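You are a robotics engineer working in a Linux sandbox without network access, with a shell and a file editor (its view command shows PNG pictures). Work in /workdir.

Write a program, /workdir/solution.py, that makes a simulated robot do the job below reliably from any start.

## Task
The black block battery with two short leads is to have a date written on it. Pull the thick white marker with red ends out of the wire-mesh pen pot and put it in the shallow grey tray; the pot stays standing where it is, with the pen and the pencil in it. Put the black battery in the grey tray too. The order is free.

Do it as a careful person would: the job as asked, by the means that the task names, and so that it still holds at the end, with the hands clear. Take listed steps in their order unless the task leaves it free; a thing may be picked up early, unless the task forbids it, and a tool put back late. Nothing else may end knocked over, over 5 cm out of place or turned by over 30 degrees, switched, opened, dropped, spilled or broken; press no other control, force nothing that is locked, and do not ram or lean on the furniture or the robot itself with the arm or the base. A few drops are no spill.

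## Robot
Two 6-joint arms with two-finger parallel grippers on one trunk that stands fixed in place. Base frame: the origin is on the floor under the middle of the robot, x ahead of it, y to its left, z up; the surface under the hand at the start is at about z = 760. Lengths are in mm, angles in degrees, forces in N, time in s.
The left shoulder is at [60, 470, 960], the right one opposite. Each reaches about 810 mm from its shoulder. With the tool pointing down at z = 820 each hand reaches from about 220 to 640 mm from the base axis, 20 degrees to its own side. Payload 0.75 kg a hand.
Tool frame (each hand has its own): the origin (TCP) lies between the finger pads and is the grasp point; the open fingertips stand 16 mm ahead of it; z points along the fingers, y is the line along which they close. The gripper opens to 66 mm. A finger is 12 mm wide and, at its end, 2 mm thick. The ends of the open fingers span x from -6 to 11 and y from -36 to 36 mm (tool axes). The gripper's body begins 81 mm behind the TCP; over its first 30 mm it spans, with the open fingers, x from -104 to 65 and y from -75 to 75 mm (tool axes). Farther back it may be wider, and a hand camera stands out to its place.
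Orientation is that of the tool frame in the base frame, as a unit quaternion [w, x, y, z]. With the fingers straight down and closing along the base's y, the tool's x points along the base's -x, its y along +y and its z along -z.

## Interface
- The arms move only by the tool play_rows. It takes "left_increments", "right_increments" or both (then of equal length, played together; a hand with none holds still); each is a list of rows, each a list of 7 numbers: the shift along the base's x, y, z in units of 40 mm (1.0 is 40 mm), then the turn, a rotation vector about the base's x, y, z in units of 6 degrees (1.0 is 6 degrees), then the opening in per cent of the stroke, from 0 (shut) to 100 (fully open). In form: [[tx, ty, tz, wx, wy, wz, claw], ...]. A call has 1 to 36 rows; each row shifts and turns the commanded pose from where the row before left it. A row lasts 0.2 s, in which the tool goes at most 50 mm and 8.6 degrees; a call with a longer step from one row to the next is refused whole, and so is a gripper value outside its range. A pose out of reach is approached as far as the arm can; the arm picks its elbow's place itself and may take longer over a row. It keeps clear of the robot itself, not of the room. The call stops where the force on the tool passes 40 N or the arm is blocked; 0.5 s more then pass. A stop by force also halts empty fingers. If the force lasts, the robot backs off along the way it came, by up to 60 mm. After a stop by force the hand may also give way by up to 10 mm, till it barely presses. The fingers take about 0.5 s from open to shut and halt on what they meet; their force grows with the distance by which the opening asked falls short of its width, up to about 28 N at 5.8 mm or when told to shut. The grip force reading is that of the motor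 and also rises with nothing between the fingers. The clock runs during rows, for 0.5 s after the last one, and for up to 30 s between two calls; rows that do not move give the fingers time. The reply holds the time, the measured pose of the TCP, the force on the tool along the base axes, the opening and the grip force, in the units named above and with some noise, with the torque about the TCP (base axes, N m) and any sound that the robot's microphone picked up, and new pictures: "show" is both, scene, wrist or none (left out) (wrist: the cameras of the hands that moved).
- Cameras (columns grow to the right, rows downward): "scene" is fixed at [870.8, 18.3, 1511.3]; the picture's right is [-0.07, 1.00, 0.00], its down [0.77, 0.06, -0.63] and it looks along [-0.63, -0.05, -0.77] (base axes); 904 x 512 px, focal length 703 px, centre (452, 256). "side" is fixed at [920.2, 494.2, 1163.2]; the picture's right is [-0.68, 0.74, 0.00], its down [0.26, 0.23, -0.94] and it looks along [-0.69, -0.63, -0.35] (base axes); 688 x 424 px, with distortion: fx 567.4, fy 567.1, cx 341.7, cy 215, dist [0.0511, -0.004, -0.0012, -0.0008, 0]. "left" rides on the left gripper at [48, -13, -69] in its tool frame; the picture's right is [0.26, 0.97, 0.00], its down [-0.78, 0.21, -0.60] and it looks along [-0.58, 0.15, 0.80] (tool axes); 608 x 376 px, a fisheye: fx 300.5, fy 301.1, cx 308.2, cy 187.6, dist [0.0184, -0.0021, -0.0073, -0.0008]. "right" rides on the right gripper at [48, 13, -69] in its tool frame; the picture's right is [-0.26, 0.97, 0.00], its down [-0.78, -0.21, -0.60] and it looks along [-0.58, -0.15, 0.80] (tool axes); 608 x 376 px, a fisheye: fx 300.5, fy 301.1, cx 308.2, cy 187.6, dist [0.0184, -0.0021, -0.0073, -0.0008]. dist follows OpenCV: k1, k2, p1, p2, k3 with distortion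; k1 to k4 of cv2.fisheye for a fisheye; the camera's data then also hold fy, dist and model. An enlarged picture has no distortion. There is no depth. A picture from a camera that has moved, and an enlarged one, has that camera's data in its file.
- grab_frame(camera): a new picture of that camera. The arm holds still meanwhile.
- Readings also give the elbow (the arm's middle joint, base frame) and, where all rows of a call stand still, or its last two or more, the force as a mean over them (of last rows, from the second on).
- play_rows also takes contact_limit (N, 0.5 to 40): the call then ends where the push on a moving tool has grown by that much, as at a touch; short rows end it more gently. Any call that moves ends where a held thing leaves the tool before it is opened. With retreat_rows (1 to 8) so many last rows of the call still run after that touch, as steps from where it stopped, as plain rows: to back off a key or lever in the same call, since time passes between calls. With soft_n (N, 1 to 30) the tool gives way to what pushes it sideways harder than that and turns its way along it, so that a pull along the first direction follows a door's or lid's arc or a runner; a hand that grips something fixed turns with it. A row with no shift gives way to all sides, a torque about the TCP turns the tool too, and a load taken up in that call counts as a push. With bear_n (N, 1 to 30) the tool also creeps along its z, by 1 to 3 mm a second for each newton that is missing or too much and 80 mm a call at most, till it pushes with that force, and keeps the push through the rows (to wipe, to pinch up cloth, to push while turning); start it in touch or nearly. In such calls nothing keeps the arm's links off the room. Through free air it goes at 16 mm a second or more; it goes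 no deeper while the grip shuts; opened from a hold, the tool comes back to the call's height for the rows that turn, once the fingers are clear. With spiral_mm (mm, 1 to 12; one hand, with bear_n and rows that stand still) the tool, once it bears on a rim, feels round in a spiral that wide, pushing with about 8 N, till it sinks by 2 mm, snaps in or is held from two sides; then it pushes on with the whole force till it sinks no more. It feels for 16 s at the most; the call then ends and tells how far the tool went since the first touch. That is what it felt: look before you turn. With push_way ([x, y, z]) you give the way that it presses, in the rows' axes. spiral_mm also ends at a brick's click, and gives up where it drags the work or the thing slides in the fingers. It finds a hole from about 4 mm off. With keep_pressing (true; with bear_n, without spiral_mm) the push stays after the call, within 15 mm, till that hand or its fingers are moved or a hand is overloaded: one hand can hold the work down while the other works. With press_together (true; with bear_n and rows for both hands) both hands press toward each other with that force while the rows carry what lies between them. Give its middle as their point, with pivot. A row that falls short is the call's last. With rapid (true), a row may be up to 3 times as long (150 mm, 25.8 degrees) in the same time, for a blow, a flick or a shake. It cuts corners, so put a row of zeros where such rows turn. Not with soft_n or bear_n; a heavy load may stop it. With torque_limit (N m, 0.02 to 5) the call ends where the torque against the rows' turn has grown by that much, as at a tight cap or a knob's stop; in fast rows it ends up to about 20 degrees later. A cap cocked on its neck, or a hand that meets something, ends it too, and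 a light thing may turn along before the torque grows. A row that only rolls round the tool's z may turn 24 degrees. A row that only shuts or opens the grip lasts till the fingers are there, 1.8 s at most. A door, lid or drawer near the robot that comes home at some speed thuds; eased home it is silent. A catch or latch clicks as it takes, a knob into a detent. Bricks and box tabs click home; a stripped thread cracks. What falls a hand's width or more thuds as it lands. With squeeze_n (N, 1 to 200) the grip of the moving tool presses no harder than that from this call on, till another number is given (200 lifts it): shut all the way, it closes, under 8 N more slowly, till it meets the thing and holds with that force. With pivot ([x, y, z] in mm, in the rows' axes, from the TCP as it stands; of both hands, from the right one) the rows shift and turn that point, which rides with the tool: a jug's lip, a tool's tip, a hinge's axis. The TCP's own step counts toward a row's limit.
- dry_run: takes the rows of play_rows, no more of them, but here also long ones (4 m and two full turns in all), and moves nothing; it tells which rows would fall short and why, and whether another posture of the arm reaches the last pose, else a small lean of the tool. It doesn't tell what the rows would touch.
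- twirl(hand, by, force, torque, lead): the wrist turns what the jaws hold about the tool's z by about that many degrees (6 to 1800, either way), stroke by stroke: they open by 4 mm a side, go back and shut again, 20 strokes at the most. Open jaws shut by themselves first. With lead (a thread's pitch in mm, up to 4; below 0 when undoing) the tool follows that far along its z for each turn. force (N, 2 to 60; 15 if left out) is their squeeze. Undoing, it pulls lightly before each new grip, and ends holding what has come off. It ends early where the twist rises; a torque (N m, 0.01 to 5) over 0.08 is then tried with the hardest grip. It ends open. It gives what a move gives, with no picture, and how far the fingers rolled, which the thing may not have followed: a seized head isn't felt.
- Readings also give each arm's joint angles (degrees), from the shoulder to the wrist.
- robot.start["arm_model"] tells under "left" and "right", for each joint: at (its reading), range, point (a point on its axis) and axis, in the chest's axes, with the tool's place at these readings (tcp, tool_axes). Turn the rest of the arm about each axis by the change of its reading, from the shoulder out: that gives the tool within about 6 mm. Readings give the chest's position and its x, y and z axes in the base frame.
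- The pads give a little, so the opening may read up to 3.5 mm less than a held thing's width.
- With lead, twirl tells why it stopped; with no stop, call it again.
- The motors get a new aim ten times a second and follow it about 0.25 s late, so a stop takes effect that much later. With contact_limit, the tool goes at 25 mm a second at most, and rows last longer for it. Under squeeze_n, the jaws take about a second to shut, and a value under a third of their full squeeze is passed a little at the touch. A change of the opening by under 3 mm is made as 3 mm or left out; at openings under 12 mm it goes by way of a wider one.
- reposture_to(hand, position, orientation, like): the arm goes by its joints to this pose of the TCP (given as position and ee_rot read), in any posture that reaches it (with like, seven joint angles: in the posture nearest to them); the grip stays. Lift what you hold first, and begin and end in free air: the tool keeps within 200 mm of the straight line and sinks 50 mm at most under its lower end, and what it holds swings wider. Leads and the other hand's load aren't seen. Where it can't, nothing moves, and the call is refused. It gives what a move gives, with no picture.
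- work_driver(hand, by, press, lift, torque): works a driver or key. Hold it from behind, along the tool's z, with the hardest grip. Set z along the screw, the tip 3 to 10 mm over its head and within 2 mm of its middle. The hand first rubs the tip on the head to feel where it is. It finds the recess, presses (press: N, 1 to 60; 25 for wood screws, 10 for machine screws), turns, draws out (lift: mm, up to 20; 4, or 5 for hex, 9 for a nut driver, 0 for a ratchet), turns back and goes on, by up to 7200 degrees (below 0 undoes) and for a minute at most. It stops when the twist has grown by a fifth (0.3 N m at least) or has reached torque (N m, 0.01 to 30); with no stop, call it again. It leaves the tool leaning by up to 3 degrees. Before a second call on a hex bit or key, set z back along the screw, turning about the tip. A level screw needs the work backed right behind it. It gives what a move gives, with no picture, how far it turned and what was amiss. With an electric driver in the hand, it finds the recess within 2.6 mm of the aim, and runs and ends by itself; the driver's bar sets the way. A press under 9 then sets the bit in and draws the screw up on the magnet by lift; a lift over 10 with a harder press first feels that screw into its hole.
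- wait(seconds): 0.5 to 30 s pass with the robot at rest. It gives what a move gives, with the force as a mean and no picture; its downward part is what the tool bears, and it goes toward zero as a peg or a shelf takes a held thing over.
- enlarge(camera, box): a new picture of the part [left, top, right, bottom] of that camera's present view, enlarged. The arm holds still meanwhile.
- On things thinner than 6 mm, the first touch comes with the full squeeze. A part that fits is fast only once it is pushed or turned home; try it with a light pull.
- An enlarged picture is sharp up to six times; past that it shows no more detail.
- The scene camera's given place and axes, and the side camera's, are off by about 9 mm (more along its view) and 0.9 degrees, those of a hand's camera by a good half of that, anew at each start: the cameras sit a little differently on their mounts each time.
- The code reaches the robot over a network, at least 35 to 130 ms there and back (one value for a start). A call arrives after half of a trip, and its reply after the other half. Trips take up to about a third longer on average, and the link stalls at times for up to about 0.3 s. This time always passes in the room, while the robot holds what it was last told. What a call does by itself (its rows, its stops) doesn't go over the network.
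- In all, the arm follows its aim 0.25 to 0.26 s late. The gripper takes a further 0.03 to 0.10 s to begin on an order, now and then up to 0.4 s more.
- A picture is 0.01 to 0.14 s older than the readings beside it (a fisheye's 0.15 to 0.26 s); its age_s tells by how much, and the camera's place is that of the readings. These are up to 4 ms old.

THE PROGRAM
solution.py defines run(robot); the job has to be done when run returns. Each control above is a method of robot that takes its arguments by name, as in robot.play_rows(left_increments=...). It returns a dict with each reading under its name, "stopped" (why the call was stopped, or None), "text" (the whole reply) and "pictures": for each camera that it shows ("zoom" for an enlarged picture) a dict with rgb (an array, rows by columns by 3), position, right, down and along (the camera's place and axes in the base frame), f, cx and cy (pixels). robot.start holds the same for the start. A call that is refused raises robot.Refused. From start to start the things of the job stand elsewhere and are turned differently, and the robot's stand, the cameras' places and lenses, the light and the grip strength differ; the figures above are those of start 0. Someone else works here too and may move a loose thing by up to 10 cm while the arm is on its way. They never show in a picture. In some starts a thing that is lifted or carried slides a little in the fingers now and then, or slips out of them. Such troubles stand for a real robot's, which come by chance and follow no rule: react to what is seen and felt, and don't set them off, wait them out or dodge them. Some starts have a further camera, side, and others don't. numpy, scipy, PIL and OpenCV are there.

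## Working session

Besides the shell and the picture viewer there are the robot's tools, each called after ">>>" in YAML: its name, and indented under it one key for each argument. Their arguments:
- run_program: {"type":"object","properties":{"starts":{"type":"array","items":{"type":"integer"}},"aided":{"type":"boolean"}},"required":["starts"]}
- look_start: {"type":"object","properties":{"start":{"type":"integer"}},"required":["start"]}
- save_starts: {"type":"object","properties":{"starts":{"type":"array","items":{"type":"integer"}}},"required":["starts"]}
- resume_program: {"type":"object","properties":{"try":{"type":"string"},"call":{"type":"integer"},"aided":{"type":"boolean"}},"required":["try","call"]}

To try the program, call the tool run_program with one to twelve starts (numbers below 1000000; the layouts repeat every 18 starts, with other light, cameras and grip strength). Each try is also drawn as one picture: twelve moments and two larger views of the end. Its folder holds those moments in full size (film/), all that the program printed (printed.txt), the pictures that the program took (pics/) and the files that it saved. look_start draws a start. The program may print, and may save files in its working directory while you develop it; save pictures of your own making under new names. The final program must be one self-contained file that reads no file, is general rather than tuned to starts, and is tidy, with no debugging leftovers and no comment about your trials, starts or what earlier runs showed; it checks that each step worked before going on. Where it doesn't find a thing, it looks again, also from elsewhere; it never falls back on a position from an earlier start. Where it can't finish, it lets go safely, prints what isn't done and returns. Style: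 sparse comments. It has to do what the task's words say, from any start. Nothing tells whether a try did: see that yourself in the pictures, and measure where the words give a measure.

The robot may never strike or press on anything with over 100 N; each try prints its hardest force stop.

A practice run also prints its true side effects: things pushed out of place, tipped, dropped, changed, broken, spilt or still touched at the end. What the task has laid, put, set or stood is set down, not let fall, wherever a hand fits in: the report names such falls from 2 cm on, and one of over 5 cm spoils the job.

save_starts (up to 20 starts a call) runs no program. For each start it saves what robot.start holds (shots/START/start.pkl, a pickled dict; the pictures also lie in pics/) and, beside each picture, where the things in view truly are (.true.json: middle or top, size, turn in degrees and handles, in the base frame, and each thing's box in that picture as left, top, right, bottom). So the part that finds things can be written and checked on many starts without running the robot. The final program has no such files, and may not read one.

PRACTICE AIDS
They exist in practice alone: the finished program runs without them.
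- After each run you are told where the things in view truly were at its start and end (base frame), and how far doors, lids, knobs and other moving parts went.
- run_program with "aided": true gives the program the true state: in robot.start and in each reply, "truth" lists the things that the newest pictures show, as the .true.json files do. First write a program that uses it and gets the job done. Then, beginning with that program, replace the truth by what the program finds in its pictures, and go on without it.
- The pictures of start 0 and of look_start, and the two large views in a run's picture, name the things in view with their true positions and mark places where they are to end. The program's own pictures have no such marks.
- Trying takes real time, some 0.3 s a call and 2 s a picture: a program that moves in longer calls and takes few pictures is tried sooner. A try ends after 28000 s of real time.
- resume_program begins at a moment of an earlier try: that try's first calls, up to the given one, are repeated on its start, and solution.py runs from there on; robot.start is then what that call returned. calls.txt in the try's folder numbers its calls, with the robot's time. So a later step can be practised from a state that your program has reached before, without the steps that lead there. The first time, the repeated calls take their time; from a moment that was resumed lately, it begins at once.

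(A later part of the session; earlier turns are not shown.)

```bash
cd /workdir && ls && wc -l src/*.py && cat src/a_view.py src/b_fit.py
```

```text
build.py
dev
final_023.py
g.py
mont.py
pics
runs
shots
solution.py
src
src_014
src_018
src_020
src_022
start0
tr.py
v
  165 src/a_view.py
   64 src/b_fit.py
  320 src/c_find.py
  258 src/d_arm.py
  208 src/e_plan.py
  364 src/f_job.py
 1379 total
"""Put the marker from the pen pot and the black battery into the grey tray."""
from contextlib import suppress
from dataclasses import dataclass, replace
from functools import cached_property, partial
from itertools import product

import cv2
import numpy as np
from numpy.linalg import inv, norm
from scipy import ndimage
from scipy.linalg import block_diag
from scipy.spatial.transform import Rotation

TABLE = 760.0
AHEAD, LEFT, UP = np.eye(3)


def unit(v):
    return v / (norm(v, axis=-1, keepdims=True) + 1e-12)


def heading(degrees):
    a = np.radians(degrees)
    return np.stack([np.cos(a), np.sin(a), np.zeros_like(a)], -1)


def bearing_of(way):
    return np.degrees(np.arctan2(way[..., 1], way[..., 0]))


def turn(axis, degrees):
    return Rotation.from_rotvec(np.radians(degrees)[..., None] * axis).as_matrix()


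def pose(centre=(0, 0, 0), axes=np.eye(3)):
    centre, axes = np.asarray(centre, float), np.asarray(axes, float)
    matrix = np.zeros(np.broadcast_shapes(centre.shape[:-1], axes.shape[:-2]) + (4, 4))
    matrix[..., :3, :3], matrix[..., :3, 3], matrix[..., 3, 3] = axes, centre, 1
    return matrix


def apply(poses, points):
    return points @ np.swapaxes(poses[..., :3, :3], -1, -2) + poses[..., None, :3, 3]


def grid(*ranges):
    return np.array(list(product(*ranges)), float)


def block(length, width, height, rounding=0.0):
    arc = heading(np.arange(0, 91, 30) if rounding else np.zeros(1)) * rounding
    quarter = arc + [length / 2 - rounding, width / 2 - rounding, height / 2]
    return np.concatenate([quarter * signs for signs in product((-1, 1), repeat=3)])


def cylinder(radius, low, high):
    ring = heading(np.arange(0, 360, 12)) * radius
    return np.concatenate([ring + low * UP, ring + high * UP])


class View:
    """A picture with its camera; colours are taken relative to the table's white."""

    def __init__(self, picture, white=None, shift=0.0):
        self.picture = picture
        self.eye = np.array(picture["position"], float) + shift
        self.axes = np.array([picture[k] for k in ("right", "down", "along")], float)
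        self.focal = np.array([picture["f"], picture.get("fy", picture["f"])])
        self.middle = np.array([picture["cx"], picture["cy"]]) - 0.5
        self.fisheye = picture.get("model") == "fisheye"
        rgb = cv2.GaussianBlur(picture["rgb"].astype(np.float32), (0, 0), 0.7)
        self.size = np.array(rgb.shape[1::-1])
        self.free = np.ones(rgb.shape[:2], bool)
        self.white = self.table_white(rgb) if white is None else white
        self.tone = rgb / self.white + np.float32(0.01)

    def table_white(self, rgb):
        spots = grid(range(200, 800, 10), range(-800, 800, 10), [TABLE])
        pixels = self.project(spots)
        pixels = pixels[self.shows(pixels)].astype(int)
        colours = rgb[pixels[:, 1], pixels[:, 0]] if len(pixels) > 300 else rgb[::4, ::4].reshape(-1, 3)
        level = colours.sum(1)
        top = np.percentile(level, 90)
        return np.median(colours[(level >= 0.8 * top) & (level <= top)], 0) + 1

    def project(self, points):
        c = (points - self.eye) @ self.axes.T
        k = self.picture.get("dist")
        if self.fisheye:
            r = np.hypot(c[..., :1], c[..., 1:2]) + 1e-9
            angle = np.arctan2(r, c[..., 2:])
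            flat = c[..., :2] / r * angle * np.polyval([*k[3::-1], 1], np.minimum(angle, 1.3) ** 2)
        else:
            flat = c[..., :2] / np.maximum(c[..., 2:], 1e-3)
            if k is not None:
                r2 = np.minimum((flat ** 2).sum(-1, keepdims=True), 1.5)
                flat = flat * np.polyval([k[4], k[1], k[0], 1], r2)
        return flat * self.focal + self.middle

    def ray(self, pixel):
        aim = np.array(pixel, float)
        for _ in range(8):
            flat = (aim - self.middle) / self.focal
            r = np.hypot(*flat)
            local = [*(flat * np.sinc(r / np.pi)), np.cos(r)] if self.fisheye else [*flat, 1]
            ray = unit(local @ self.axes)
            aim += pixel - self.project(self.eye + 100 * ray)
        return ray

    def at_height(self, pixel, z):
        ray = self.ray(pixel)
        return self.eye + ray * (z - self.eye[2]) / min(ray[2], -1e-3)

    def shows(self, pixels, border=1):
        inside = np.clip(pixels, border, self.size - 1 - border)
        return (inside == pixels).all(-1) & self.free[inside[..., 1].astype(int), inside[..., 0].astype(int)]

    def area(self, corners):
        """The pixels that a convex body covers."""
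        rim = self.project(outline(self, corners)[0] @ corners).clip(-5000, 5000)
        return cv2.fillPoly(np.zeros(self.free.shape, np.uint8), [rim.round().astype(np.int32)], 1) > 0

    def scale(self, point):
        """Pixels to the millimetre at a point."""
        d = point - self.eye
        return self.focal[0] / max(norm(d) if self.fisheye else d @ self.axes[2], 1.0)

    def read(self, image, pixels):
        return ndimage.map_coordinates(image, [pixels[..., 1], pixels[..., 0]], np.float32, order=1, mode="nearest")

    def sample(self, image, points):
        pixels = self.project(points)
        return self.read(image, pixels) * self.shows(pixels)

    @cached_property
    def level(self):
        return self.tone.mean(2)

    @cached_property
    def dark(self):
        return -np.sqrt(self.level)

    @cached_property
    def bluish(self):
        soft = cv2.GaussianBlur(self.tone, (0, 0), 1.5)
        return np.log(soft[..., 2] / soft[..., 0])

    @cached_property
    def red(self):
        r, g, b = np.moveaxis(self.tone, 2, 0)
        return (r - np.maximum(g, b)) / (r + 0.05)

    @cached_property
    def red_light(self):
        return self.red * (self.tone[..., 0] + 0.05)

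    @cached_property
    def yellow(self):
        r, g, b = np.moveaxis(self.tone, 2, 0)
        return (np.minimum(r, g) - b) / (g + 0.1)

    @cached_property
    def blue(self):
        r, g, b = np.moveaxis(self.tone, 2, 0)
        return (b - np.maximum(r, g)) / (b + 0.1)


def outline(view, corners, count=64):
    """Weights that turn corners into points along their outline: a closed loop's own, else the convex one."""
    rays = unit(corners - view.eye)
    ahead = unit(rays.mean(0))
    across = unit(np.cross(view.axes[1], ahead))
    flat = rays @ np.array([across, np.cross(ahead, across)]).T / (rays @ ahead).clip(0.05)[:, None]
    ring = cv2.convexHull(np.float32(flat * 1000), returnPoints=False)[:, 0]
    ring = np.arange(len(corners)) if np.allclose(corners[0], corners[-1]) else np.append(ring, ring[0])
    run = np.append(0, np.cumsum(norm(np.diff(flat[ring], axis=0), axis=1)))
    along = np.interp((np.arange(count) + 0.5) / count * run[-1], run, np.arange(len(ring)))
    edge, part = along.astype(int), along[:, None] % 1
    pick = np.eye(len(corners))
    start, end = pick[ring[edge]], pick[ring[edge + 1]]
    return start + part * (end - start), end - start


def find_edges(view, image, points, tangents, reach):
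    """Where the image drops most steeply along the outward normal of each point."""
    pixels = view.project(points)
    tangents = unit(view.project(points + 0.01 * tangents) - pixels)
    normals = np.stack([tangents[:, 1], -tangents[:, 0]], 1)
    steps = np.linspace(-reach, reach, 2 * int(np.clip(4 * reach, 8, 40)) + 1)
    line = pixels[:, None] + steps[:, None] * normals[:, None]
    span = max(1.5, reach / 12, 0.7 * view.scale(points.mean(0))) * normals[:, None]
    drop = sum(view.read(image, line + k * tangents[:, None] - span)
               - view.read(image, line + k * tangents[:, None] + span) for k in (-1, 0, 1)) / 3
    drop *= view.shows(line, 3)
    best = (drop * (1 - 0.3 * (steps / reach) ** 2)).argmax(1)
    strength = drop[np.arange(len(best)), best] * (np.abs(steps[best]) < reach)
    return pixels + steps[best, None] * normals, normals, strength


def fit(view, image, parts, spread, reach, contrast, least_seen=1.0):
    """Fit the outlines of parts(change) to the image's edges.

    Gives the change and the share of the visible outline that lies on an edge.
    """
    spread = np.array(spread, float)
    step = np.zeros(len(spread))
    scale = view.scale(np.concatenate(parts(step)).mean(0))
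    tight = max(2.0, 0.8 * scale)
    for span in np.geomspace(max(reach * scale, 1.5 * tight), 1.5 * tight, 6):
        bodies = parts(step * spread)
        mix, tangent = (block_diag(*m) for m in zip(*(outline(view, body) for body in bodies)))
        corners = np.concatenate(bodies)
        found, normals, strength = find_edges(view, image, mix @ corners, tangent @ corners, span)
        trust = np.clip(strength / contrast, 0, 1) ** 2

        def misfit(at):
            return ((view.project(mix @ np.concatenate(parts(at * spread))) - found) * normals).sum(1)

        miss = misfit(step)
        slope = np.stack([misfit(step + 1e-3 * d) - miss for d in np.eye(len(step))], 1) / 1e-3
        change = np.zeros(len(step))
        for width in (span, span / 2, span / 4, span / 4):
            weight = trust / (1 + ((miss + slope @ change) / width) ** 2) ** 2 / (span / 2) ** 2
            normal = slope.T @ (slope * weight[:, None]) + np.eye(len(step))
            change = -np.linalg.solve(normal, slope.T @ (miss * weight) + step)
        step += change
    met = (trust * (np.abs(misfit(step)) < max(1.2, 0.7 * scale))).mean()
    seen = view.shows(view.project(mix @ corners), 3).mean()
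    return step * spread, float(min(met / max(seen, least_seen), 1))
```

```bash
cd /workdir && cat src/c_find.py
```

```text
@dataclass(frozen=True, eq=False)
class Kind:
    """A thing's size (x is its long axis), and the convex parts that stand out in a View's channels by these contrasts."""
    name: str
    size: tuple
    parts: list
    contrasts: dict
    sure: float


BATTERY = Kind("battery", (42, 20.5, 20), [block(42, 20.5, 20)], {"dark": 0.12}, 0.72)
MARKER = Kind("marker", (135, 17, 17), [], {"red": 0.15, "red_light": 0.08}, 0.5)
TRAY = Kind("tray", (200, 150, 25), [block(200, 150, 25, 12)], {"dark": 0.06}, 0.56)
POT = Kind("pot", (80, 80, 98), [cylinder(39.5, -49, 49)], {"dark": 0.05}, 0.55)
PEN = Kind("pen", (142, 11, 11), [], {}, 0.5)
PENCIL = Kind("pencil", (172, 8, 8), [], {}, 0.5)
CAP, PLUG = (9, -20.5, -66.5), (8.35, 60, 67.5)  # the marker's red ends: radius, inner and outer rim
TRAY_FLOOR = (97, 72)
FLOOR = TABLE + 4
POT_RIM = TABLE + POT.size[2]
POT_INSIDE = 37.5


@dataclass(frozen=True, eq=False)
class Thing:
    kind: Kind
    pose: np.ndarray
    score: float = 0.0

    @property
    def centre(self):
        return self.pose[:3, 3]

    @property
    def axis(self):
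        return self.pose[:3, 0]

    @property
    def upright(self):
        return abs(self.axis[2]) > 0.6

    def moved(self, shift, swing=(0, 0, 0)):
        axes = Rotation.from_rotvec(swing, degrees=True).as_matrix() @ self.pose[:3, :3]
        return replace(self, pose=pose(self.centre + shift, axes))

    def scored(self, factor):
        return replace(self, score=float(self.score * factor))

    def corners(self, change):
        moved = self.moved(change[:3], change[3:])
        return [apply(moved.pose, part) for part in self.kind.parts]

    def fitted(self, view, reach, spread=(20, 20, 0.1, 0.1, 0.1, 15), least_seen=1.0):
        thing = self
        for (channel, contrast), span in zip(self.kind.contrasts.items(), (reach, 0)):
            change, support = fit(view, getattr(view, channel), thing.corners, spread, span, contrast, least_seen)
            thing = replace(thing.moved(change[:3], change[3:]), score=support)
        return thing

    def area(self, view, grow=0):
        corners = np.concatenate(self.kind.parts)
        corners = corners + (corners - corners.mean(0)) * 2 * grow / np.ptp(corners, axis=0)
        return view.area(apply(self.pose, corners)) & view.free


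def mean(values):
    return values.mean() if values.size else 0.0


def best(things):
    return max(things, key=lambda thing: thing.score, default=None)


def apart(a, b):
    return norm((a - b)[..., :2], axis=-1)


def standing(kind, spot, yaw=0.0):
    return Thing(kind, pose([spot[0], spot[1], TABLE + kind.size[2] / 2], turn(UP, yaw)))


def plug_of(marker):
    return marker.centre + 63.5 * marker.axis


def levelled(thing):
    """The thing turned the least bit that puts one of its faces flat."""
    normals = np.concatenate([thing.pose[:3, :3].T, -thing.pose[:3, :3].T])
    top = normals[normals[:, 2].argmax()]
    return thing.moved(0, unit(np.cross(top, UP)) * np.degrees(np.arccos(min(top[2], 1))))


CELL = 4
PLAN = grid(range(-100, 900, CELL), range(-1250, 1250, CELL), [0]).reshape(1000 // CELL, -1, 3)
STENCIL = grid(*[range(-140, 141, CELL)] * 2, [0]).reshape(280 // CELL + 1, -1, 3)


def from_above(view, image, z):
    pixels = view.project(PLAN + z * UP).clip(-9, 9999).astype(np.float32)
    return cv2.remap(np.float32(image & view.free), pixels, None, cv2.INTER_LINEAR)


def share(plan, stencil):
    return cv2.filter2D(plan, -1, np.float32(stencil / stencil.sum()), borderType=cv2.BORDER_CONSTANT)


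def peaks(score, least, count=3):
    cells = np.argwhere((score == ndimage.maximum_filter(score, 21)) & (score > least))
    return sorted(map(tuple, cells), key=lambda cell: -score[cell])[:count]


def blobs(mask):
    mask = ndimage.binary_opening(mask, np.ones((3, 3)))
    _, _, stats, middles = cv2.connectedComponentsWithStats(mask.astype(np.uint8))
    return zip(middles[1:], stats[1:, cv2.CC_STAT_AREA])


def spots(view, mask, smallest, largest):
    """Places just over the table, within an arm's reach, of the mask's blobs of this many square millimetres."""
    for middle, area in blobs(mask & view.free):
        spot = view.at_height(middle, TABLE + 10)
        near = spot[0] > -100 and np.hypot(spot[0] - 60, abs(spot[1]) - 470) < 850
        if near and smallest < area / view.scale(spot) ** 2 < largest:
            yield spot


def from_all_sides(judge, thing, step, yaws):
    """A shadow or a gleam can draw an outline aside, so a middling fit is begun anew round about."""
    if not 0.15 < thing.score < 0.85:
        return thing
    return best([thing, *(judge(thing.moved(step * heading(way), yaw * UP)) for way in range(0, 360, 60) for yaw in yaws)])


def tray_grey(view):
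    return (view.bluish > 0.05) & (view.bluish < 0.3) & (view.level > 0.3) & (view.level < 1.05)


def judged_tray(view, tray, reach=20, **how):
    tray = tray.fitted(view, reach, **how)
    return tray.scored(min(1.0, 2 * mean(tray_grey(view)[tray.area(view, -10)])))


def find_tray(view):
    def judged(guess, reach=20):
        tray = judged_tray(view, guess, reach, spread=(20, 20, 8, 0.5, 0.5, 15))
        return levelled(tray.moved(view.at_height(view.project(tray.centre), guess.centre[2]) - tray.centre))

    grey = from_above(view, tray_grey(view), TABLE + 12)
    yaws, scores = np.arange(0.0, 180, 10), []
    for yaw in yaws:
        beyond = (np.abs(STENCIL @ turn(UP, yaw))[..., :2] - (100, 75)).max(-1)
        scores.append(share(grey, beyond < 0) - 0.7 * share(grey, (beyond > 10) & (beyond < 25)))
    yaw = yaws[np.argmax(scores, 0)]
    tray = best(judged(standing(TRAY, PLAN[cell], yaw[cell] + turned))
                for cell in peaks(np.max(scores, 0), 0.2, 2) for turned in (0, 45, 90, 135))
    return tray and from_all_sides(partial(judged, reach=6), from_all_sides(judged, tray, 28, (0, 90)), 6, (0,))


def judged_pot(view, pot, reach=12):
    pot = pot.fitted(view, reach)
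    upper, level = pot.moved(25 * UP).area(view), view.level[pot.area(view, -4)]
    sticks = sum(min(1.0, (colour[upper] > 0.15).sum() / view.scale(pot.centre) ** 2 / 60)
                 for colour in (view.yellow, view.blue))
    return pot.scored((0.3 + 0.35 * sticks) * min(1.0, 1.5 * mean((level > 0.2) & (level < 0.85))))


def find_pots(view):
    soft = cv2.GaussianBlur(view.level, (0, 0), 1.5)
    grey, bare = (soft > 0.2) & (soft < 0.8) & ~((view.bluish > 0.08) & tray_grey(view)), soft > 0.8
    radius = norm(STENCIL, axis=-1)
    score = sum(share(from_above(view, grey, TABLE + z), radius < 36) for z in (5, 45, 90)) / 3
    score += 0.7 * share(from_above(view, bare, TABLE + 10), (radius > 46) & (radius < 58))
    for colour in (view.yellow, view.blue):
        score += 0.15 * np.minimum(1, 40 * share(from_above(view, colour > 0.15, TABLE + 100), radius < 48))
    return [judged_pot(view, standing(POT, PLAN[cell] + step * unit(PLAN[cell] - view.eye * (1, 1, 0))))
            for cell in peaks(score, 0.7) for step in (-18, 0, 18)]


def judged_battery(view, battery, reach=5, **how):
    battery = battery.fitted(view, reach, **how)
    black = (view.level < 0.5) & (np.ptp(view.tone, axis=2) < 0.3 * view.level + 0.04)
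    body, around = battery.area(view, -2), battery.area(view, 12) & ~battery.area(view, 3)
    alone = mean(view.level[around] > 1.6 * mean(view.level[body]) + 0.05)
    lead = min(1.0, (view.red[around | body] > 0.25).sum() / view.scale(battery.centre) ** 2 / 6)
    return battery.scored(min(1.0, mean(black[body]) / 0.85) ** 2 * np.clip((alone - 0.4) / 0.35, 0, 1)
                          * (0.9 + 0.1 * lead))


def battery_about(view, guess, reach=5, **how):
    battery = judged_battery(view, guess, reach, **how)
    return from_all_sides(partial(judged_battery, view, reach=4, **how), battery, 6, (-10, 10))


def battery_at(view, spot, **how):
    guesses = [standing(BATTERY, spot, yaw) for yaw in np.arange(0.0, 180, 15)]
    return battery_about(view, min(guesses, key=lambda guess: mean(view.level[guess.area(view)])), **how)


def find_batteries(view, **how):
    found = []
    for limit in (0.25, 0.45):
        for spot in spots(view, view.level < limit, 400, 2200):
            if not any(other.score > 0.6 and apart(other.centre, spot) < 15 for other in found):
                found.append(battery_at(view, spot, **how))
    return found


def stick(kind, foot, way, score=0.0):
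    across = unit(np.cross(UP, way + 1e-3 * AHEAD))
    up = unit(np.cross(way, across))
    return Thing(kind, pose(foot + kind.size[0] / 2 * way, np.stack([way, np.cross(up, way), up], 1)), score)


def colour_along(view, colour, feet, ways, *stretches):
    """How strongly a colour shows at each set of distances along the lines from these feet."""
    colour = cv2.GaussianBlur(colour, (0, 0), 3 * view.scale(feet.mean(0)))
    return [np.mean([view.sample(colour, feet + step * ways) for step in steps], 0) for steps in stretches]


def likeliest_marker(view, feet, ways, odds):
    """Of the markers that run from these feet along these ways, the one whose red ends the picture shows best."""
    along = ((view.eye - feet) * ways).sum(1, keepdims=True)
    near = feet + 7 * (along < 131) * unit(view.eye - feet - along * ways)
    red = (view.red - view.yellow.clip(0)).clip(0, 0.6)
    cap, plug, rest = colour_along(view, red, near, ways, range(5, 45, 9), (131,), (-14, 60, 85, 112, 147))
    plug[~view.shows(view.project(near + 131 * ways))] = 0.1
    pick = np.argmax(odds * np.sqrt((cap + 0.05) * (plug + 1e-3)) * (1 - rest))
    return stick(MARKER, feet[pick], ways[pick])


def tinted(view, tint, marker, start, end, unseen=1.0):
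    """How well a stretch of the marker's near side has a tint, from 0 to 1; a gleam may cover some of it."""
    side = unit(np.cross(marker.axis, view.eye - marker.centre))
    flank = grid(np.linspace(start, end, 6), (-4, 0, 4), [7.5]) @ [marker.axis, side, np.cross(side, marker.axis)]
    pixels = view.project(marker.centre + flank)
    pixels = pixels[view.shows(pixels)].round().astype(int)
    return min(1.0, tint[pixels[:, 1], pixels[:, 0]].mean() / 0.75) if len(pixels) else unseen


def red_end(eye, radius, inner, outer):
    """Its outline as it shows from a place in the marker's frame; the barrel hides the far side of the inner rim."""
    facing, half = bearing_of(eye[1:]), np.degrees(np.arccos(min(radius / norm(eye[1:]), 1)))
    first = heading(facing + np.linspace(half, -half, 13)) * radius + inner * UP
    second = heading(facing + np.linspace(-half, half - 360 * (eye[0] / outer > 1), 13)) * radius + outer * UP
    return np.vstack([first, second, first[0]])[::int(np.sign(outer)), [2, 0, 1]]


def fitted_ends(view, marker, ends, *args, **how):
    eye = apply(inv(marker.pose), view.eye[None])[0]
    shown = replace(marker, kind=replace(MARKER, parts=[red_end(eye, *end) for end in ends]))
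    return replace(shown.fitted(view, *args, **how), kind=MARKER)


def judged_plug(view, marker, reach, spread=(12, 12, 12, 0.1, 0.1, 0.1)):
    marker = fitted_ends(view, marker, [PLUG], reach, spread, 0.7)
    return marker.scored(tinted(view, view.red > 0.25, marker, 62, 66, 0))


def judged_marker(view, marker, reach=5, **how):
    marker = fitted_ends(view, marker, [CAP, PLUG], reach, **how)
    red = (view.red > 0.25) & (view.yellow < 0.2)
    white = (view.level > 0.4) & (np.ptp(view.tone, axis=2) < 0.25 * view.level)
    return marker.scored(np.prod([tinted(view, tint, marker, *stretch)
                                  for tint, stretch in ((red, (-60, -26)), (white, (-10, 52)), (red, (62, 66)))]))


def stands_in(pot, kind):
    """The feet and ways of a stick that stands free on the pot's floor, or leans on its rim."""
    room = POT_INSIDE - kind.size[1] / 2
    places = grid(*[range(-34, 35, 4)] * 2, [0])
    places = places[norm(places, axis=1) <= room]
    rests = room * heading(np.arange(0, 360, 10)) + (POT_RIM - FLOOR) * UP
    ways = np.concatenate([np.tile(UP, (len(places), 1)), unit(rests[:, None] - places).reshape(-1, 3)])
    return np.tile(places, (len(rests) + 1, 1)) + [*pot.centre[:2], FLOOR], ways


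def marker_in_pot(view, pot):
    feet, ways = stands_in(pot, MARKER)
    guess = likeliest_marker(view, feet, ways, np.where(ways[:, 2] == 1, 1.15, 1))
    judged = partial(judged_plug, view, reach=4, spread=(4, 4, 2, 0.1, 0.1, 0.1))
    marker = from_all_sides(judged, judged(guess), 5, (0,))
    return marker.scored(0.6 + 0.4 * tinted(view, view.red > 0.12, marker, -55, -26))


def pens_in_pot(view, pot):
    """The pen and the pencil; a stretch that another stick may hide counts a little."""
    sticks = np.max([view.blue, view.yellow, view.red], 0) > 0.15
    for kind, colour, start, end in ((PEN, view.blue, 47, 134), (PENCIL, view.yellow, 12, 146)):
        feet, ways = stands_in(pot, kind)
        middle, ends, beyond = colour_along(view, np.maximum(colour > 0.15, 0.2 * sticks), feet, ways,
                                            np.linspace(start, end, 12), (start + 5, end - 5), (start - 5, end + 5))
        score = (middle + ends - beyond) / 1.5
        yield stick(kind, feet[score.argmax()], ways[score.argmax()], score.max())


def lying_marker(view, cap, yaws=range(0, 360, 3), **how):
    """A marker with its cap about here; one end may lie up on something."""
    yaw, slope, rise, back = grid(yaws, (0, -0.17, 0.17), (0, -12, 12), (16, 23, 30)).T
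    ways, sight = unit(heading(yaw) + slope[:, None] * UP), cap - view.eye
    feet = cap + (rise - 108 * np.minimum(slope, 0))[:, None] * sight / sight[2] - back[:, None] * ways
    guess = likeliest_marker(view, feet, ways, 0.85 ** (slope != 0) * 0.93 ** (rise != 0))
    return judged_marker(view, guess, **{"spread": (10, 10, 4, 3, 3, 6), **how})


def find_lying_markers(view, **how):
    return [lying_marker(view, cap, **how) for cap in spots(view, view.red > 0.25, 180, 1300)]


def find_plugs(view, marker):
    """The marker shifted so that its plug lies on one of the red blobs."""
    plug = plug_of(marker)
    found = []
    for middle, area in blobs((view.red > 0.25) & view.free):
        ray = view.ray(middle)
        spot = view.eye + ray * ((plug - view.eye) @ ray)
        if norm(spot - plug) < 130 and 50 < area / view.scale(spot) ** 2 < 700:
            found.append(judged_plug(view, marker.moved(spot - plug), 6))
    return found
```

```bash
cd /workdir && cat src/d_arm.py src/e_plan.py
```

```text
UPPER_ARM, FOREARM, HAND = 305.8, 300.1, 199.7
REACH = 585  # of the wrist; farther out, the joints' friction reads as a force that stops the arm
STROKE = 66.0
DOWN = np.diag([-1.0, 1.0, -1.0])
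PAD = 2.5
FINGER = np.array([(PAD + side * x, y, z) for side in (-1, 1)
                   for x, y, z in ((4.9, 0.3, 16.8), (4.9, 2.1, 16.8), (15, 2.7, -15), (10.5, 18.2, -15))])
KNUCKLE = grid((-28, 32), (4, 32), (-45,))


class Setback(Exception):
    """A step did not work; the table has to be looked at again."""


def hand_boxes(opening):
    """The hand as boxes (lowest and highest corner) in the tool frame, mirrored in y."""
    y = opening / 2
    return np.array([((-5, y, 8), (10, y + 6, 16.5)), ((-10, y, -3), (15, y + 12, 8)), ((-16, y, -20), (21, y + 21, -3)),
                     ((-26, y, -70), (30, y + 30, -20)), ((-21, 0, -99), (21, 76, -70)), ((20, 0, -95), (66, 28, -62)),
                     ((-110, 0, -135), (-20, 28, -85)), ((-35, 0, -230), (33, 42, -88))], float)


def body_box(kind):
    return np.array([(-0.5, 0, -0.5), (0.5, 0.5, 0.5)])[None] * kind.size


def clearance(poses, boxes, points):
    local = np.float32(apply(inv(poses), points))
    local[..., 1] = np.abs(local[..., 1])
    beyond = (np.maximum(np.maximum(low - local, local - high), 0) for low, high in np.float32(boxes))
    return np.sqrt(np.min([np.einsum("...i,...i", gap, gap).min(-1) for gap in beyond], 0))


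def box_corners(boxes):
    return np.concatenate([grid((low[0], high[0]), (-high[1], high[1]), (low[2], high[2])) for low, high in boxes])


def lowest(poses, boxes):
    return apply(poses, box_corners(boxes))[..., 2].min(-1)


def distance_to_line(points, start, end):
    span = (end - start)[..., None, :]
    offset = points - start[..., None, :]
    along = np.clip((offset * span).sum(-1) / ((span ** 2).sum(-1) + 1e-9), 0, 1)
    return norm(offset - along[..., None] * span, axis=-1)


def backed(poses, distance):
    return poses @ pose([0, 0, -distance])


def raised(poses, distance):
    return pose(distance * UP) @ poses


def turn_between(start, end):
    return Rotation.from_matrix(end[..., :3, :3] @ np.swapaxes(start[..., :3, :3], -1, -2)).as_rotvec(degrees=True)


def path(start, goal, shares, vias=(), spin=0):
    """Poses at these shares of the way, which swing the tool's z over and roll about it."""
    corners = np.array([start[:3, 3], *vias, goal[:3, 3]])
    run = np.append(0, np.cumsum(norm(np.diff(corners, axis=0), axis=1) + 1e-6))
    centres = np.stack([np.interp(shares * run[-1], run, column) for column in corners.T], 1)
    change = start[:3, :3].T @ goal[:3, :3]
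    hinge, swing = unit(np.cross(UP, change[:, 2])), np.degrees(np.arccos(np.clip(change[2, 2], -1, 1)))
    rest = turn(hinge, -swing) @ change
    roll = bearing_of(rest[:, 0]) + spin
    return pose(centres, start[:3, :3] @ turn(hinge, shares * swing) @ turn(UP, shares * roll))


class Arm:
    def __init__(self, robot, side):
        self.robot, self.side = robot, side
        self.shoulder = np.add(robot.start["chest position"], robot.start["arm_model"][side]["point"][1])
        self.opening, self.held, self.engaged, self.rise = STROKE, None, False, 0.0
        self.mount, self.mount_support, self.white = np.zeros(3), 0.0, None
        self.note(robot.start)

    def note(self, reply):
        w, x, y, z = reply[self.side + "_ee_rot"]
        self.pose = pose(reply[self.side + "_position"] + self.rise * UP, Rotation.from_quat([x, y, z, w]).as_matrix())
        self.width = reply[self.side + "_gripper_width"]
        self.leaning = reply[self.side + "_force"][2] > 11
        self.stopped, self.pictures = reply["stopped"], reply.get("pictures")

    def correct_height(self, change):
        """The hand is truly this much higher than was thought."""
        change = np.clip(self.rise + change, -25, 25) - self.rise
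        self.rise += change
        self.pose = raised(self.pose, change)
        return change

    def grounded(self, seen, height):
        """A thing's known height tells how far the hand truly is above its reading."""
        return seen.moved(self.correct_height(height - seen.centre[2]) * UP)

    def posture(self, poses):
        """The elbow, the wrist, the wrist's three angles and the slack (mm or degrees) to the nearest limit."""
        wrist = backed(poses, HAND)[..., :3, 3]
        span = wrist - self.shoulder
        reach = norm(span, axis=-1)
        rise, bearing = np.degrees(np.arcsin(span[..., 2] / reach)), bearing_of(span)
        cosine = (UPPER_ARM ** 2 + reach ** 2 - FOREARM ** 2) / (2 * UPPER_ARM * reach)
        upper = rise + np.degrees(np.arccos(cosine.clip(-1, 1)))
        elbow = self.shoulder + UPPER_ARM * (turn(UP, bearing) @ turn(LEFT, -upper))[..., 0]
        fall = np.degrees(np.arccos(unit(wrist - elbow)[..., 2]))
        hand = np.swapaxes(turn(UP, bearing) @ turn(LEFT, fall), -1, -2) @ poses[..., :3, :3]
        twist, bend, roll = angles = np.degrees([np.arctan2(hand[..., 1, 2], hand[..., 0, 2]),
                                                 np.arccos(hand[..., 2, 2].clip(-1, 1)),
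                                                 np.arctan2(hand[..., 2, 1], -hand[..., 2, 0])])
        slack = np.min([REACH - reach, reach - 200, 3 * (upper - 9), 2 * (bend - 12), 2 * (125 - bend),
                        150 - np.abs(twist), 172 - np.abs(roll), 130 - np.abs(bearing)], 0)
        return elbow, wrist, angles, slack

    def links(self):
        """Convex bodies round the arm as it stands."""
        joints = [self.shoulder - 130 * UP, self.shoulder, *self.posture(self.pose)[:2]]
        links = [np.vstack([joint + block(90, 90, 90) for joint in pair]) for pair in zip(joints, joints[1:])]
        return [*links, apply(self.pose, box_corners(hand_boxes(STROKE)))]

    def slack(self, poses):
        return self.posture(poses)[3]

    def gaps(self, poses, obstacles, opening, held=None):
        """The room that the hand, the forearm and a held thing have to each obstacle."""
        elbow, wrist = self.posture(poses)[:2]
        gaps = []
        for points in obstacles:
            gap = np.minimum(clearance(poses, hand_boxes(opening), points),
                             distance_to_line(points, elbow, wrist).min(-1) - 40)
            gaps.append(np.minimum(gap, clearance(poses @ held.pose, body_box(held.kind), points)) if held else gap)
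        return np.array(gaps)

    def bottom(self, poses):
        hand = lowest(poses, hand_boxes(max(self.opening, self.width)))
        return np.minimum(hand, lowest(poses @ self.held.pose, body_box(self.held.kind))) if self.held else hand

    def play(self, poses, rest=1, **options):
        """Go through the poses, by steps from where the hand is measured to be."""
        poses = np.concatenate([self.pose[None], poses, *[poses[-1:]] * rest])
        claw = np.full((len(poses) - 1, 1), 100 * self.opening / STROKE)
        rows = np.hstack([np.diff(poses[:, :3, 3], axis=0) / 40, turn_between(poses[:-1], poses[1:]) / 6, claw])
        for part in np.array_split(rows, -(-len(rows) // 36)):
            self.note(self.robot.play_rows(**{self.side + "_increments": part.tolist()}, **options))
            trace(self, poses[-1])  # DEBUG
            if self.held and self.width < self.held.kind.size[2] / 2:
                name, self.held = self.held.kind.name, None
                raise Setback(f"the {name} has slipped out of the fingers")
            if self.stopped:
                break

    def move(self, goal, step=20, vias=(), spin=0, **options):
        coarse = path(self.pose, goal, np.linspace(0, 1, 25), vias, spin)
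        length = norm(np.diff(coarse[:, :3, 3], axis=0), axis=1).sum()
        angle = norm(turn_between(coarse[:-1], coarse[1:]), axis=1).sum()
        times = np.linspace(0, 1, 2 + int(max(length / step, angle / 5.5)))[1:]
        self.play(path(self.pose, goal, times - np.sin(2 * np.pi * times) / 15, vias, spin), **options)

    def settle(self, goal, within=3.0, tries=3, **how):
        """Move, and make up for what the soft joints leave short."""
        for _ in range(tries):
            self.move(goal, **how)
            if self.stopped:
                raise Setback(f"the {self.side} arm was stopped on its way")
            there = norm(goal[:3, 3] - self.pose[:3, 3]) < within and norm(turn_between(goal, self.pose)) < within + 1
            if there or self.leaning:
                break
            how = {}
        if norm(goal[:3, 3] - self.pose[:3, 3]) > 35:
            raise Setback(f"the {self.side} arm did not get there")

    def travel(self, goal, obstacles, within=10.0):
        """Go by the shortest way that leaves room; a held thing is kept low."""
        a, b = self.pose[:3, 3], goal[:3, 3]
        ways = [[(a + b) / 2 + offset] for offset in grid(*[range(-160, 161, 80)] * 2, (0, 60))]
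        ways += [[[*a[:2], z], [*b[:2], z]] for z in max(a[2], b[2]) + np.array([0, 50, 100, 160, 230])]
        shares = np.linspace(0, 1, 28)
        cheapest, choice = np.inf, None
        for vias, spin in product(ways, (0, -360, 360)):
            poses = path(self.pose, goal, shares, vias, spin)
            _, _, angles, slack = self.posture(poses)
            if np.abs(np.diff(angles)).max() > 60 or slack.min() < min(0, slack[0], slack[-1]) - 2:
                continue
            length = norm(np.diff(poses[:, :3, 3], axis=0), axis=1).sum()
            cost = length + bool(self.held) * 3 * (poses[:, 2, 3] - TABLE).mean()
            if cost < cheapest:
                gaps = self.gaps(poses, obstacles, max(self.opening, self.width), self.held)
                gaps = np.vstack([gaps, self.bottom(poses) - TABLE])
                wanted = np.minimum(35, np.minimum(gaps[:, :1] + length / 2 * shares, gaps[:, -1:] + length / 2 * (1 - shares)))
                cost += (np.maximum(wanted - gaps, 0).max(1) ** 2).sum()
                if cost < cheapest:
                    cheapest, choice = cost, {"vias": vias, "spin": spin}
        debug("travel", self.side, a.round(), b.round(), round(cheapest, 0), choice and (np.round(choice["vias"]).tolist(), choice["spin"]))  # DEBUG
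        if choice:
            self.settle(goal, within, step=28, **choice)
        else:
            self.reposture(goal)

    def reposture(self, goal):
        """Go by the joints, high over the table, where rows cannot turn the wrist round."""
        self.move(raised(self.pose, max(0, TABLE + 300 - self.pose[2, 3])))
        over = raised(goal, max(0, TABLE + 300 - goal[2, 3]))
        x, y, z, w = Rotation.from_matrix(over[:3, :3]).as_quat().tolist()
        self.note(self.robot.reposture_to(hand=self.side, position=over[:3, 3].tolist(), orientation=[w, x, y, z]))
        self.settle(goal, 10)

    def feel_down(self):
        """Creep down till the hand, or what it holds, touches; tell whether it does."""
        while self.bottom(self.pose) > TABLE - 35:
            before = self.pose[2, 3]
            self.play(self.pose[None], rest=14, bear_n=3, push_way=[0, 0, -1])
            if before - self.pose[2, 3] < 8:
                return True
        return False

    def set_down(self, goal, leeway):
        """Lower what is held till it touches; tell whether that was about where it should."""
        self.settle(raised(goal, 26), 5, 2, step=8)
        touched = self.feel_down()
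        debug("above", round(self.pose[2, 3] - goal[2, 3], 1))  # DEBUG
        return touched and self.pose[2, 3] - goal[2, 3] < leeway

    def release(self, opening):
        """Ease off before opening, so that the fingertips drag nothing along."""
        self.held, self.engaged = None, False
        self.play(raised(self.pose, 14)[None])
        self.grip(min(opening, STROKE))
        self.move(raised(self.pose, 100), step=15)

    def grip(self, opening):
        self.opening = opening
        self.play(self.pose[None], rest=2)

    def fingers(self, shape, mount):
        """Both fingers in the base frame, as a camera sees them that sits this far off its given place."""
        return [apply(self.pose, (shape + [0, self.width / 2, 0]) * [1, side, 1] - mount) for side in (-1, 1)]

    def look(self):
        """A view of the hand camera, whose place on the hand is trued up by the fingers in it."""
        self.play(self.pose[None], rest=0, show="wrist")
        picture = self.pictures[self.side]
        view = View(picture, shift=self.rise * UP)
        if self.white is None or view.white.sum() > self.white.sum():
            self.white = view.white
        if self.mount_support < 0.55 and self.width > 40:
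            for guess in [np.zeros(3), *grid((-6, 6), (-4, 4), (-6, 6))]:
                change, support = fit(view, view.dark, lambda by: self.fingers(FINGER, guess + by), (6, 6, 6), 6, 0.15)
                if support > self.mount_support:
                    self.mount, self.mount_support = guess + change, support
            debug("mount", self.side, self.mount.round(1), round(self.mount_support, 2))  # DEBUG
        view = View(picture, self.white, self.pose[:3, :3] @ self.mount + self.rise * UP)
        for finger in self.fingers(FINGER, 0) + self.fingers(np.vstack([FINGER[FINGER[:, 2] < 0], KNUCKLE]), 0):
            view.free &= ~ndimage.binary_dilation(view.area(finger), iterations=4)
        return view


GRIP_OPENING = 48.0
SHELF = grid([150, 185], range(-600, 601, 20), [835])


@dataclass(frozen=True)
class Grip:
    """A tool pose on a thing, and the tool's axes that set the thing down level."""
    arm: Arm
    pose: np.ndarray
    level: np.ndarray
    cost: float

    def like(self, other):
        return self.arm is other.arm and norm(turn_between(self.pose, other.pose)) < 22


def surface(thing):
    """Points that stand for a thing as an obstacle; a pot's reach up round its pens."""
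    length, width, height = np.array(thing.kind.size) / 2
    if thing.kind is POT:
        rings = [(40, z) for z in (-45, -20, 5, 30, 49)] + [(42, 75), (42, 100), (44, 126), (22, 126)]
        return thing.centre + np.concatenate([radius * heading(np.arange(0, 360, 15)) + z * UP for radius, z in rings])
    if thing.kind is TRAY:
        top = grid(np.linspace(-length, length, 21), np.linspace(-width, width, 16), [height])
        return apply(thing.pose, top[(np.abs(top[:, :2]) > (length - 1, width - 1)).any(1)])
    return apply(thing.pose, grid(np.linspace(-length, length, int(length / 6) + 1), (-width, width), (-height, height)))


class Things(dict):
    """The known things by their kinds, the table's bare places, and the bounds of whatever else is on it."""
    bare = clutter = np.zeros((0, 3))

    def chart(self, view, links):
        """Something may stand wherever the table's top is hidden, as high as it stays hidden."""
        white = (view.level > 0.7) & ~((view.bluish > 0.08) & tray_grey(view))
        bare = share(from_above(view, white, TABLE), norm(STENCIL, axis=-1) < 50) > 0.97
        self.bare = PLAN[::4, ::4][bare[::4, ::4]]
        plain = (view.level > 0.55) & (np.ptp(view.tone, axis=2) < 0.25 * view.level)
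        known = np.any([view.area(body) for body in [*map(surface, self.values()), *links]], 0)
        clear = ndimage.binary_erosion(plain, iterations=3, border_value=1) | ndimage.binary_dilation(known, iterations=20)
        top = white | (TRAY in self and self[TRAY].area(view))
        hidden, bounds = from_above(view, top, TABLE)[::6, ::6].cumsum(0) > 2.5, []  # past the table's near edge
        for z in TABLE + np.array([15, 40, 65, 90]):
            hidden &= from_above(view, clear, z)[::6, ::6] < 0.5
            bounds.append(PLAN[::6, ::6][hidden & ~ndimage.binary_erosion(hidden)] + z * UP)
        bounds = np.concatenate(bounds[1:])
        self.clutter = bounds[apart(bounds[:, None], self.middles()).min(1) < 340]

    def middles(self):
        return np.array([thing.centre for thing in self.values() if not thing.upright] or grid([420], (-200, 0, 200), [TABLE]))

    def shift(self, by):
        by = by * (1, 1, 0)
        self.update({kind: thing.moved(by) for kind, thing in self.items()})
        self.bare, self.clutter = self.bare + by, self.clutter + by

    def stowed(self, kind):
        return {kind, TRAY} <= self.keys() and inside(self[TRAY], self[kind].pose, kind) > -8

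    def obstacles(self, *but):
        return [*filter(len, [SHELF, self.clutter]), *(surface(thing) for kind, thing in self.items() if kind not in but)]

    def obstacles_round(self, thing):
        """Only a hand that takes the marker out of the pot may go in among the pens."""
        if not thing.upright:
            return self.obstacles(thing.kind, PEN, PENCIL)
        pot = surface(self[POT])
        return self.obstacles(MARKER, POT) + [pot[pot[:, 2] < POT_RIM + 1]]


def lack(values, wanted):
    return np.maximum(wanted - values, 0)


def tool_axes(closing, pitch):
    """The fingers close along these lines, and point down but for a pitch about them."""
    pointing = (turn(closing, pitch) @ unit(closing * closing[:, 2:] - UP)[..., None])[..., 0]
    return np.stack([np.cross(closing, pointing), closing, pointing], -1)


def grips_from_above(thing):
    """Tool poses on a thing that lies on its side, their levelled axes and costs."""
    bearings = bearing_of(thing.axis) + np.array([-90, 90])
    skews, shifts = (range(-24, 25, 12), (0, -8, 8)) if thing.kind is BATTERY else ((0,), range(-45, 46, 15))
    bearing, skew, roll, pitch, shift = grid(bearings, skews, range(-16, 17, 8), range(-40, 41, 8), shifts).T
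    axes = tool_axes(unit(heading(bearing + skew) + np.tan(np.radians(roll))[:, None] * UP), pitch)
    poses = pose(thing.centre + shift[:, None] * thing.axis, axes) @ pose([-PAD, 0, -9])
    underside = thing.centre[2] + shift * thing.axis[2] - thing.kind.size[2] / 2
    poses[:, 2, 3] += underside + 2.5 - lowest(poses, hand_boxes(GRIP_OPENING)[:1])
    slope = np.degrees(np.arcsin(thing.axis[2]))
    cost = np.abs([skew, roll, pitch, shift]).T @ (0.9, 1.2, 0.3, 34 / thing.kind.size[0]) + lack(32 - np.abs(pitch), 0)
    return poses, turn(unit(np.cross(UP, thing.axis)), slope) @ axes, cost


def grips_from_beside(marker):
    """Tool poses across the top of a standing marker, the axes that lay it flat, foot first, and costs."""
    spin, pitch, depth = grid(range(0, 360, 10), range(-80, 81, 6), (15, 19, 23)).T
    closing = turn(marker.axis, spin) @ marker.pose[:3, 1]
    axes = tool_axes(closing, pitch)
    slant = np.degrees(np.arccos(-axes[:, :, 2] @ marker.axis))
    poses = pose(marker.centre + (MARKER.size[0] / 2 - depth)[:, None] * marker.axis, axes) @ pose([-PAD, 0, -6])
    up = -unit(axes[:, :, 2] + np.cos(np.radians(slant))[:, None] * marker.axis)
    flat = np.stack([np.broadcast_to(marker.axis, up.shape), np.cross(up, marker.axis), up], 1)
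    cost = 40 * np.abs(closing[:, 2]) + 0.3 * np.abs(slant - 66) + 1.5 * (23 - depth)
    usable = (slant > 50) & (slant < 85) & (np.abs(closing[:, 2]) < 0.45)
    return poses[usable], (turn(LEFT, -4) @ flat @ axes)[usable], cost[usable]


def grips(arm, thing, things):
    """The grips that the arm can take, the easiest first."""
    poses, levels, cost = grips_from_beside(thing) if thing.upright else grips_from_above(thing)
    lift = 140 if thing.upright else carrying_height(thing.kind)
    slack = np.min([arm.slack(stage) for stage in (poses, backed(poses, 110), raised(poses, lift))], 0)
    able = slack > 3
    if not able.any():
        return []
    poses, levels, cost = poses[able], levels[able], cost[able] + 0.8 * lack(slack[able], 25)
    gaps = np.min([arm.gaps(backed(poses, back), things.obstacles_round(thing), GRIP_OPENING) for back in (0, 40, 80, 120)], 0)
    cost += (0.8 * lack(gaps, 28) + 3 * lack(gaps, 7) + 100 * (gaps < 1)).sum(0)
    return [Grip(arm, poses[i], levels[i], cost[i]) for i in np.argsort(cost)]


def vantage(tool, thing):
    """A pose short of a grip, from which the hand camera has the thing in view."""
    middle = (inv(tool) @ thing.pose)[0, 3]
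    return tool @ pose([middle + 58 if thing.kind is MARKER and not thing.upright else 15, 0, -110])


def squeezed(thing, tool):
    """The thing in the tool frame, once the pads have lined it up between them."""
    held = Thing(thing.kind, inv(tool) @ thing.pose)
    held = held.moved(0, unit(np.cross(LEFT, held.axis)) * np.degrees(np.arcsin(held.axis[1])))
    return held.moved(-held.centre[1] * LEFT)


def inside(tray, poses, kind):
    """How far the thing at these poses keeps within the tray's walls."""
    corners = apply(inv(tray.pose) @ poses, block(*kind.size))
    return (TRAY_FLOOR - np.abs(corners[..., :2])).min((-1, -2))


def carrying_height(kind):
    """A long thing hangs lower if it swings in the fingers."""
    return 31 + 0.44 * kind.size[0]


def release_opening(kind):
    return kind.size[1] + 14


def rest(grip, held, things, to_tray):
    """The cost and tool pose of the best way to set the held thing down.

    That is in the tray, or else at one of the bare places, where the other arm can take it.
    """
    arm, tray, kind = grip.arm, things[TRAY], held.kind
    if to_tray:
        places = apply(tray.pose, grid(range(-70, 71, 14), range(-48, 49, 12), [0]))
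    else:
        places = things.bare[apart(things.bare, arm.shoulder) < 700]
        places = places[np.argsort(apart(places, arm.shoulder * (1, -1, 1)))[:150]]
    turns = pose(axes=turn(UP, np.arange(0, 360, 7.5)) @ grip.level)
    turns[:, :2, 3] = -(turns @ held.pose)[:, :2, 3]
    bottom = np.minimum(lowest(turns @ held.pose, body_box(kind)) + 4 * (kind is MARKER), lowest(turns, hand_boxes(kind.size[1])))
    turns[:, 2, 3] = (FLOOR if to_tray else TABLE) - bottom
    poses = (pose(places * (1, 1, 0))[:, None] @ turns).reshape(-1, 4, 4)
    _, _, angles, slack = arm.posture(poses)
    slack = np.minimum(slack, arm.slack(raised(poses, carrying_height(kind))))
    cost = 0.8 * lack(slack, 25) + np.where(slack > 3, 0, np.inf)
    cost += 0.03 * lack(150, np.abs(angles.T - arm.posture(grip.pose)[2]).max(1))
    if to_tray:
        margin = inside(tray, poses @ held.pose, kind)
        cost += 1.2 * lack(margin, 26) + np.where(margin > 8, 0, np.inf)
        if kind is BATTERY:
            cost += lack(np.abs((inv(tray.pose) @ poses @ held.pose)[:, :2, 3]), (45, 32)) @ (0.2, 0.6)
    else:
        cost += 0.6 * lack(550, apart((poses @ held.pose)[:, :3, 3], arm.shoulder * (1, -1, 1)))
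    around = [surface(tray), *things.obstacles(kind, TRAY)]
    found = np.inf, None
    for batch in np.array_split(np.argsort(cost), len(cost) // 100 + 1):
        if not len(batch) or cost[batch[0]] >= found[0]:
            break
        gaps = arm.gaps(poses[batch], around, release_opening(kind), held)
        total = cost[batch] + (0.8 * lack(gaps, 24) + 3 * lack(gaps, 8) + 100 * (gaps < 1)).sum(0)
        total += 0.4 * lack(gaps[1:].min(0), 42)
        if total.min() < found[0]:
            found = total.min(), poses[batch[total.argmin()]]
    return found


def crowding(arm, poses, points, eyes):
    """How much the arm at these poses is in the way of work at the points, and of the cameras' sight of them."""
    elbow, wrist = arm.posture(poses)[:2]
    bracket = apply(poses, [[-85, 0, -110]])[:, 0]
    body = np.stack([(arm.shoulder + elbow) / 2, elbow, (elbow + wrist) / 2, wrist, bracket, poses[:, :3, 3]], 1)
    cost = 3 * lack(apart(body[:, :, None], points).min((1, 2)), 330)
    for weight, eye in zip((3, 1), eyes):
        cost += weight * np.mean([lack(distance_to_line(body, eye, point).min(1), 130) for point in points], 0)
    return cost


def parking(arm, points, eyes):
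    bearings = np.sign(arm.shoulder[1]) * np.arange(-30.0, 91, 15)
    spots = pose(arm.shoulder + 250 * heading(bearings) + 70 * UP, turn(UP, bearings) @ DOWN)
    poses = np.concatenate([arm.pose[None], spots])
    return poses[np.argmin(crowding(arm, poses, points, eyes) + 0.03 * norm(poses[:, :3, 3] - arm.pose[:3, 3], axis=1))]
```

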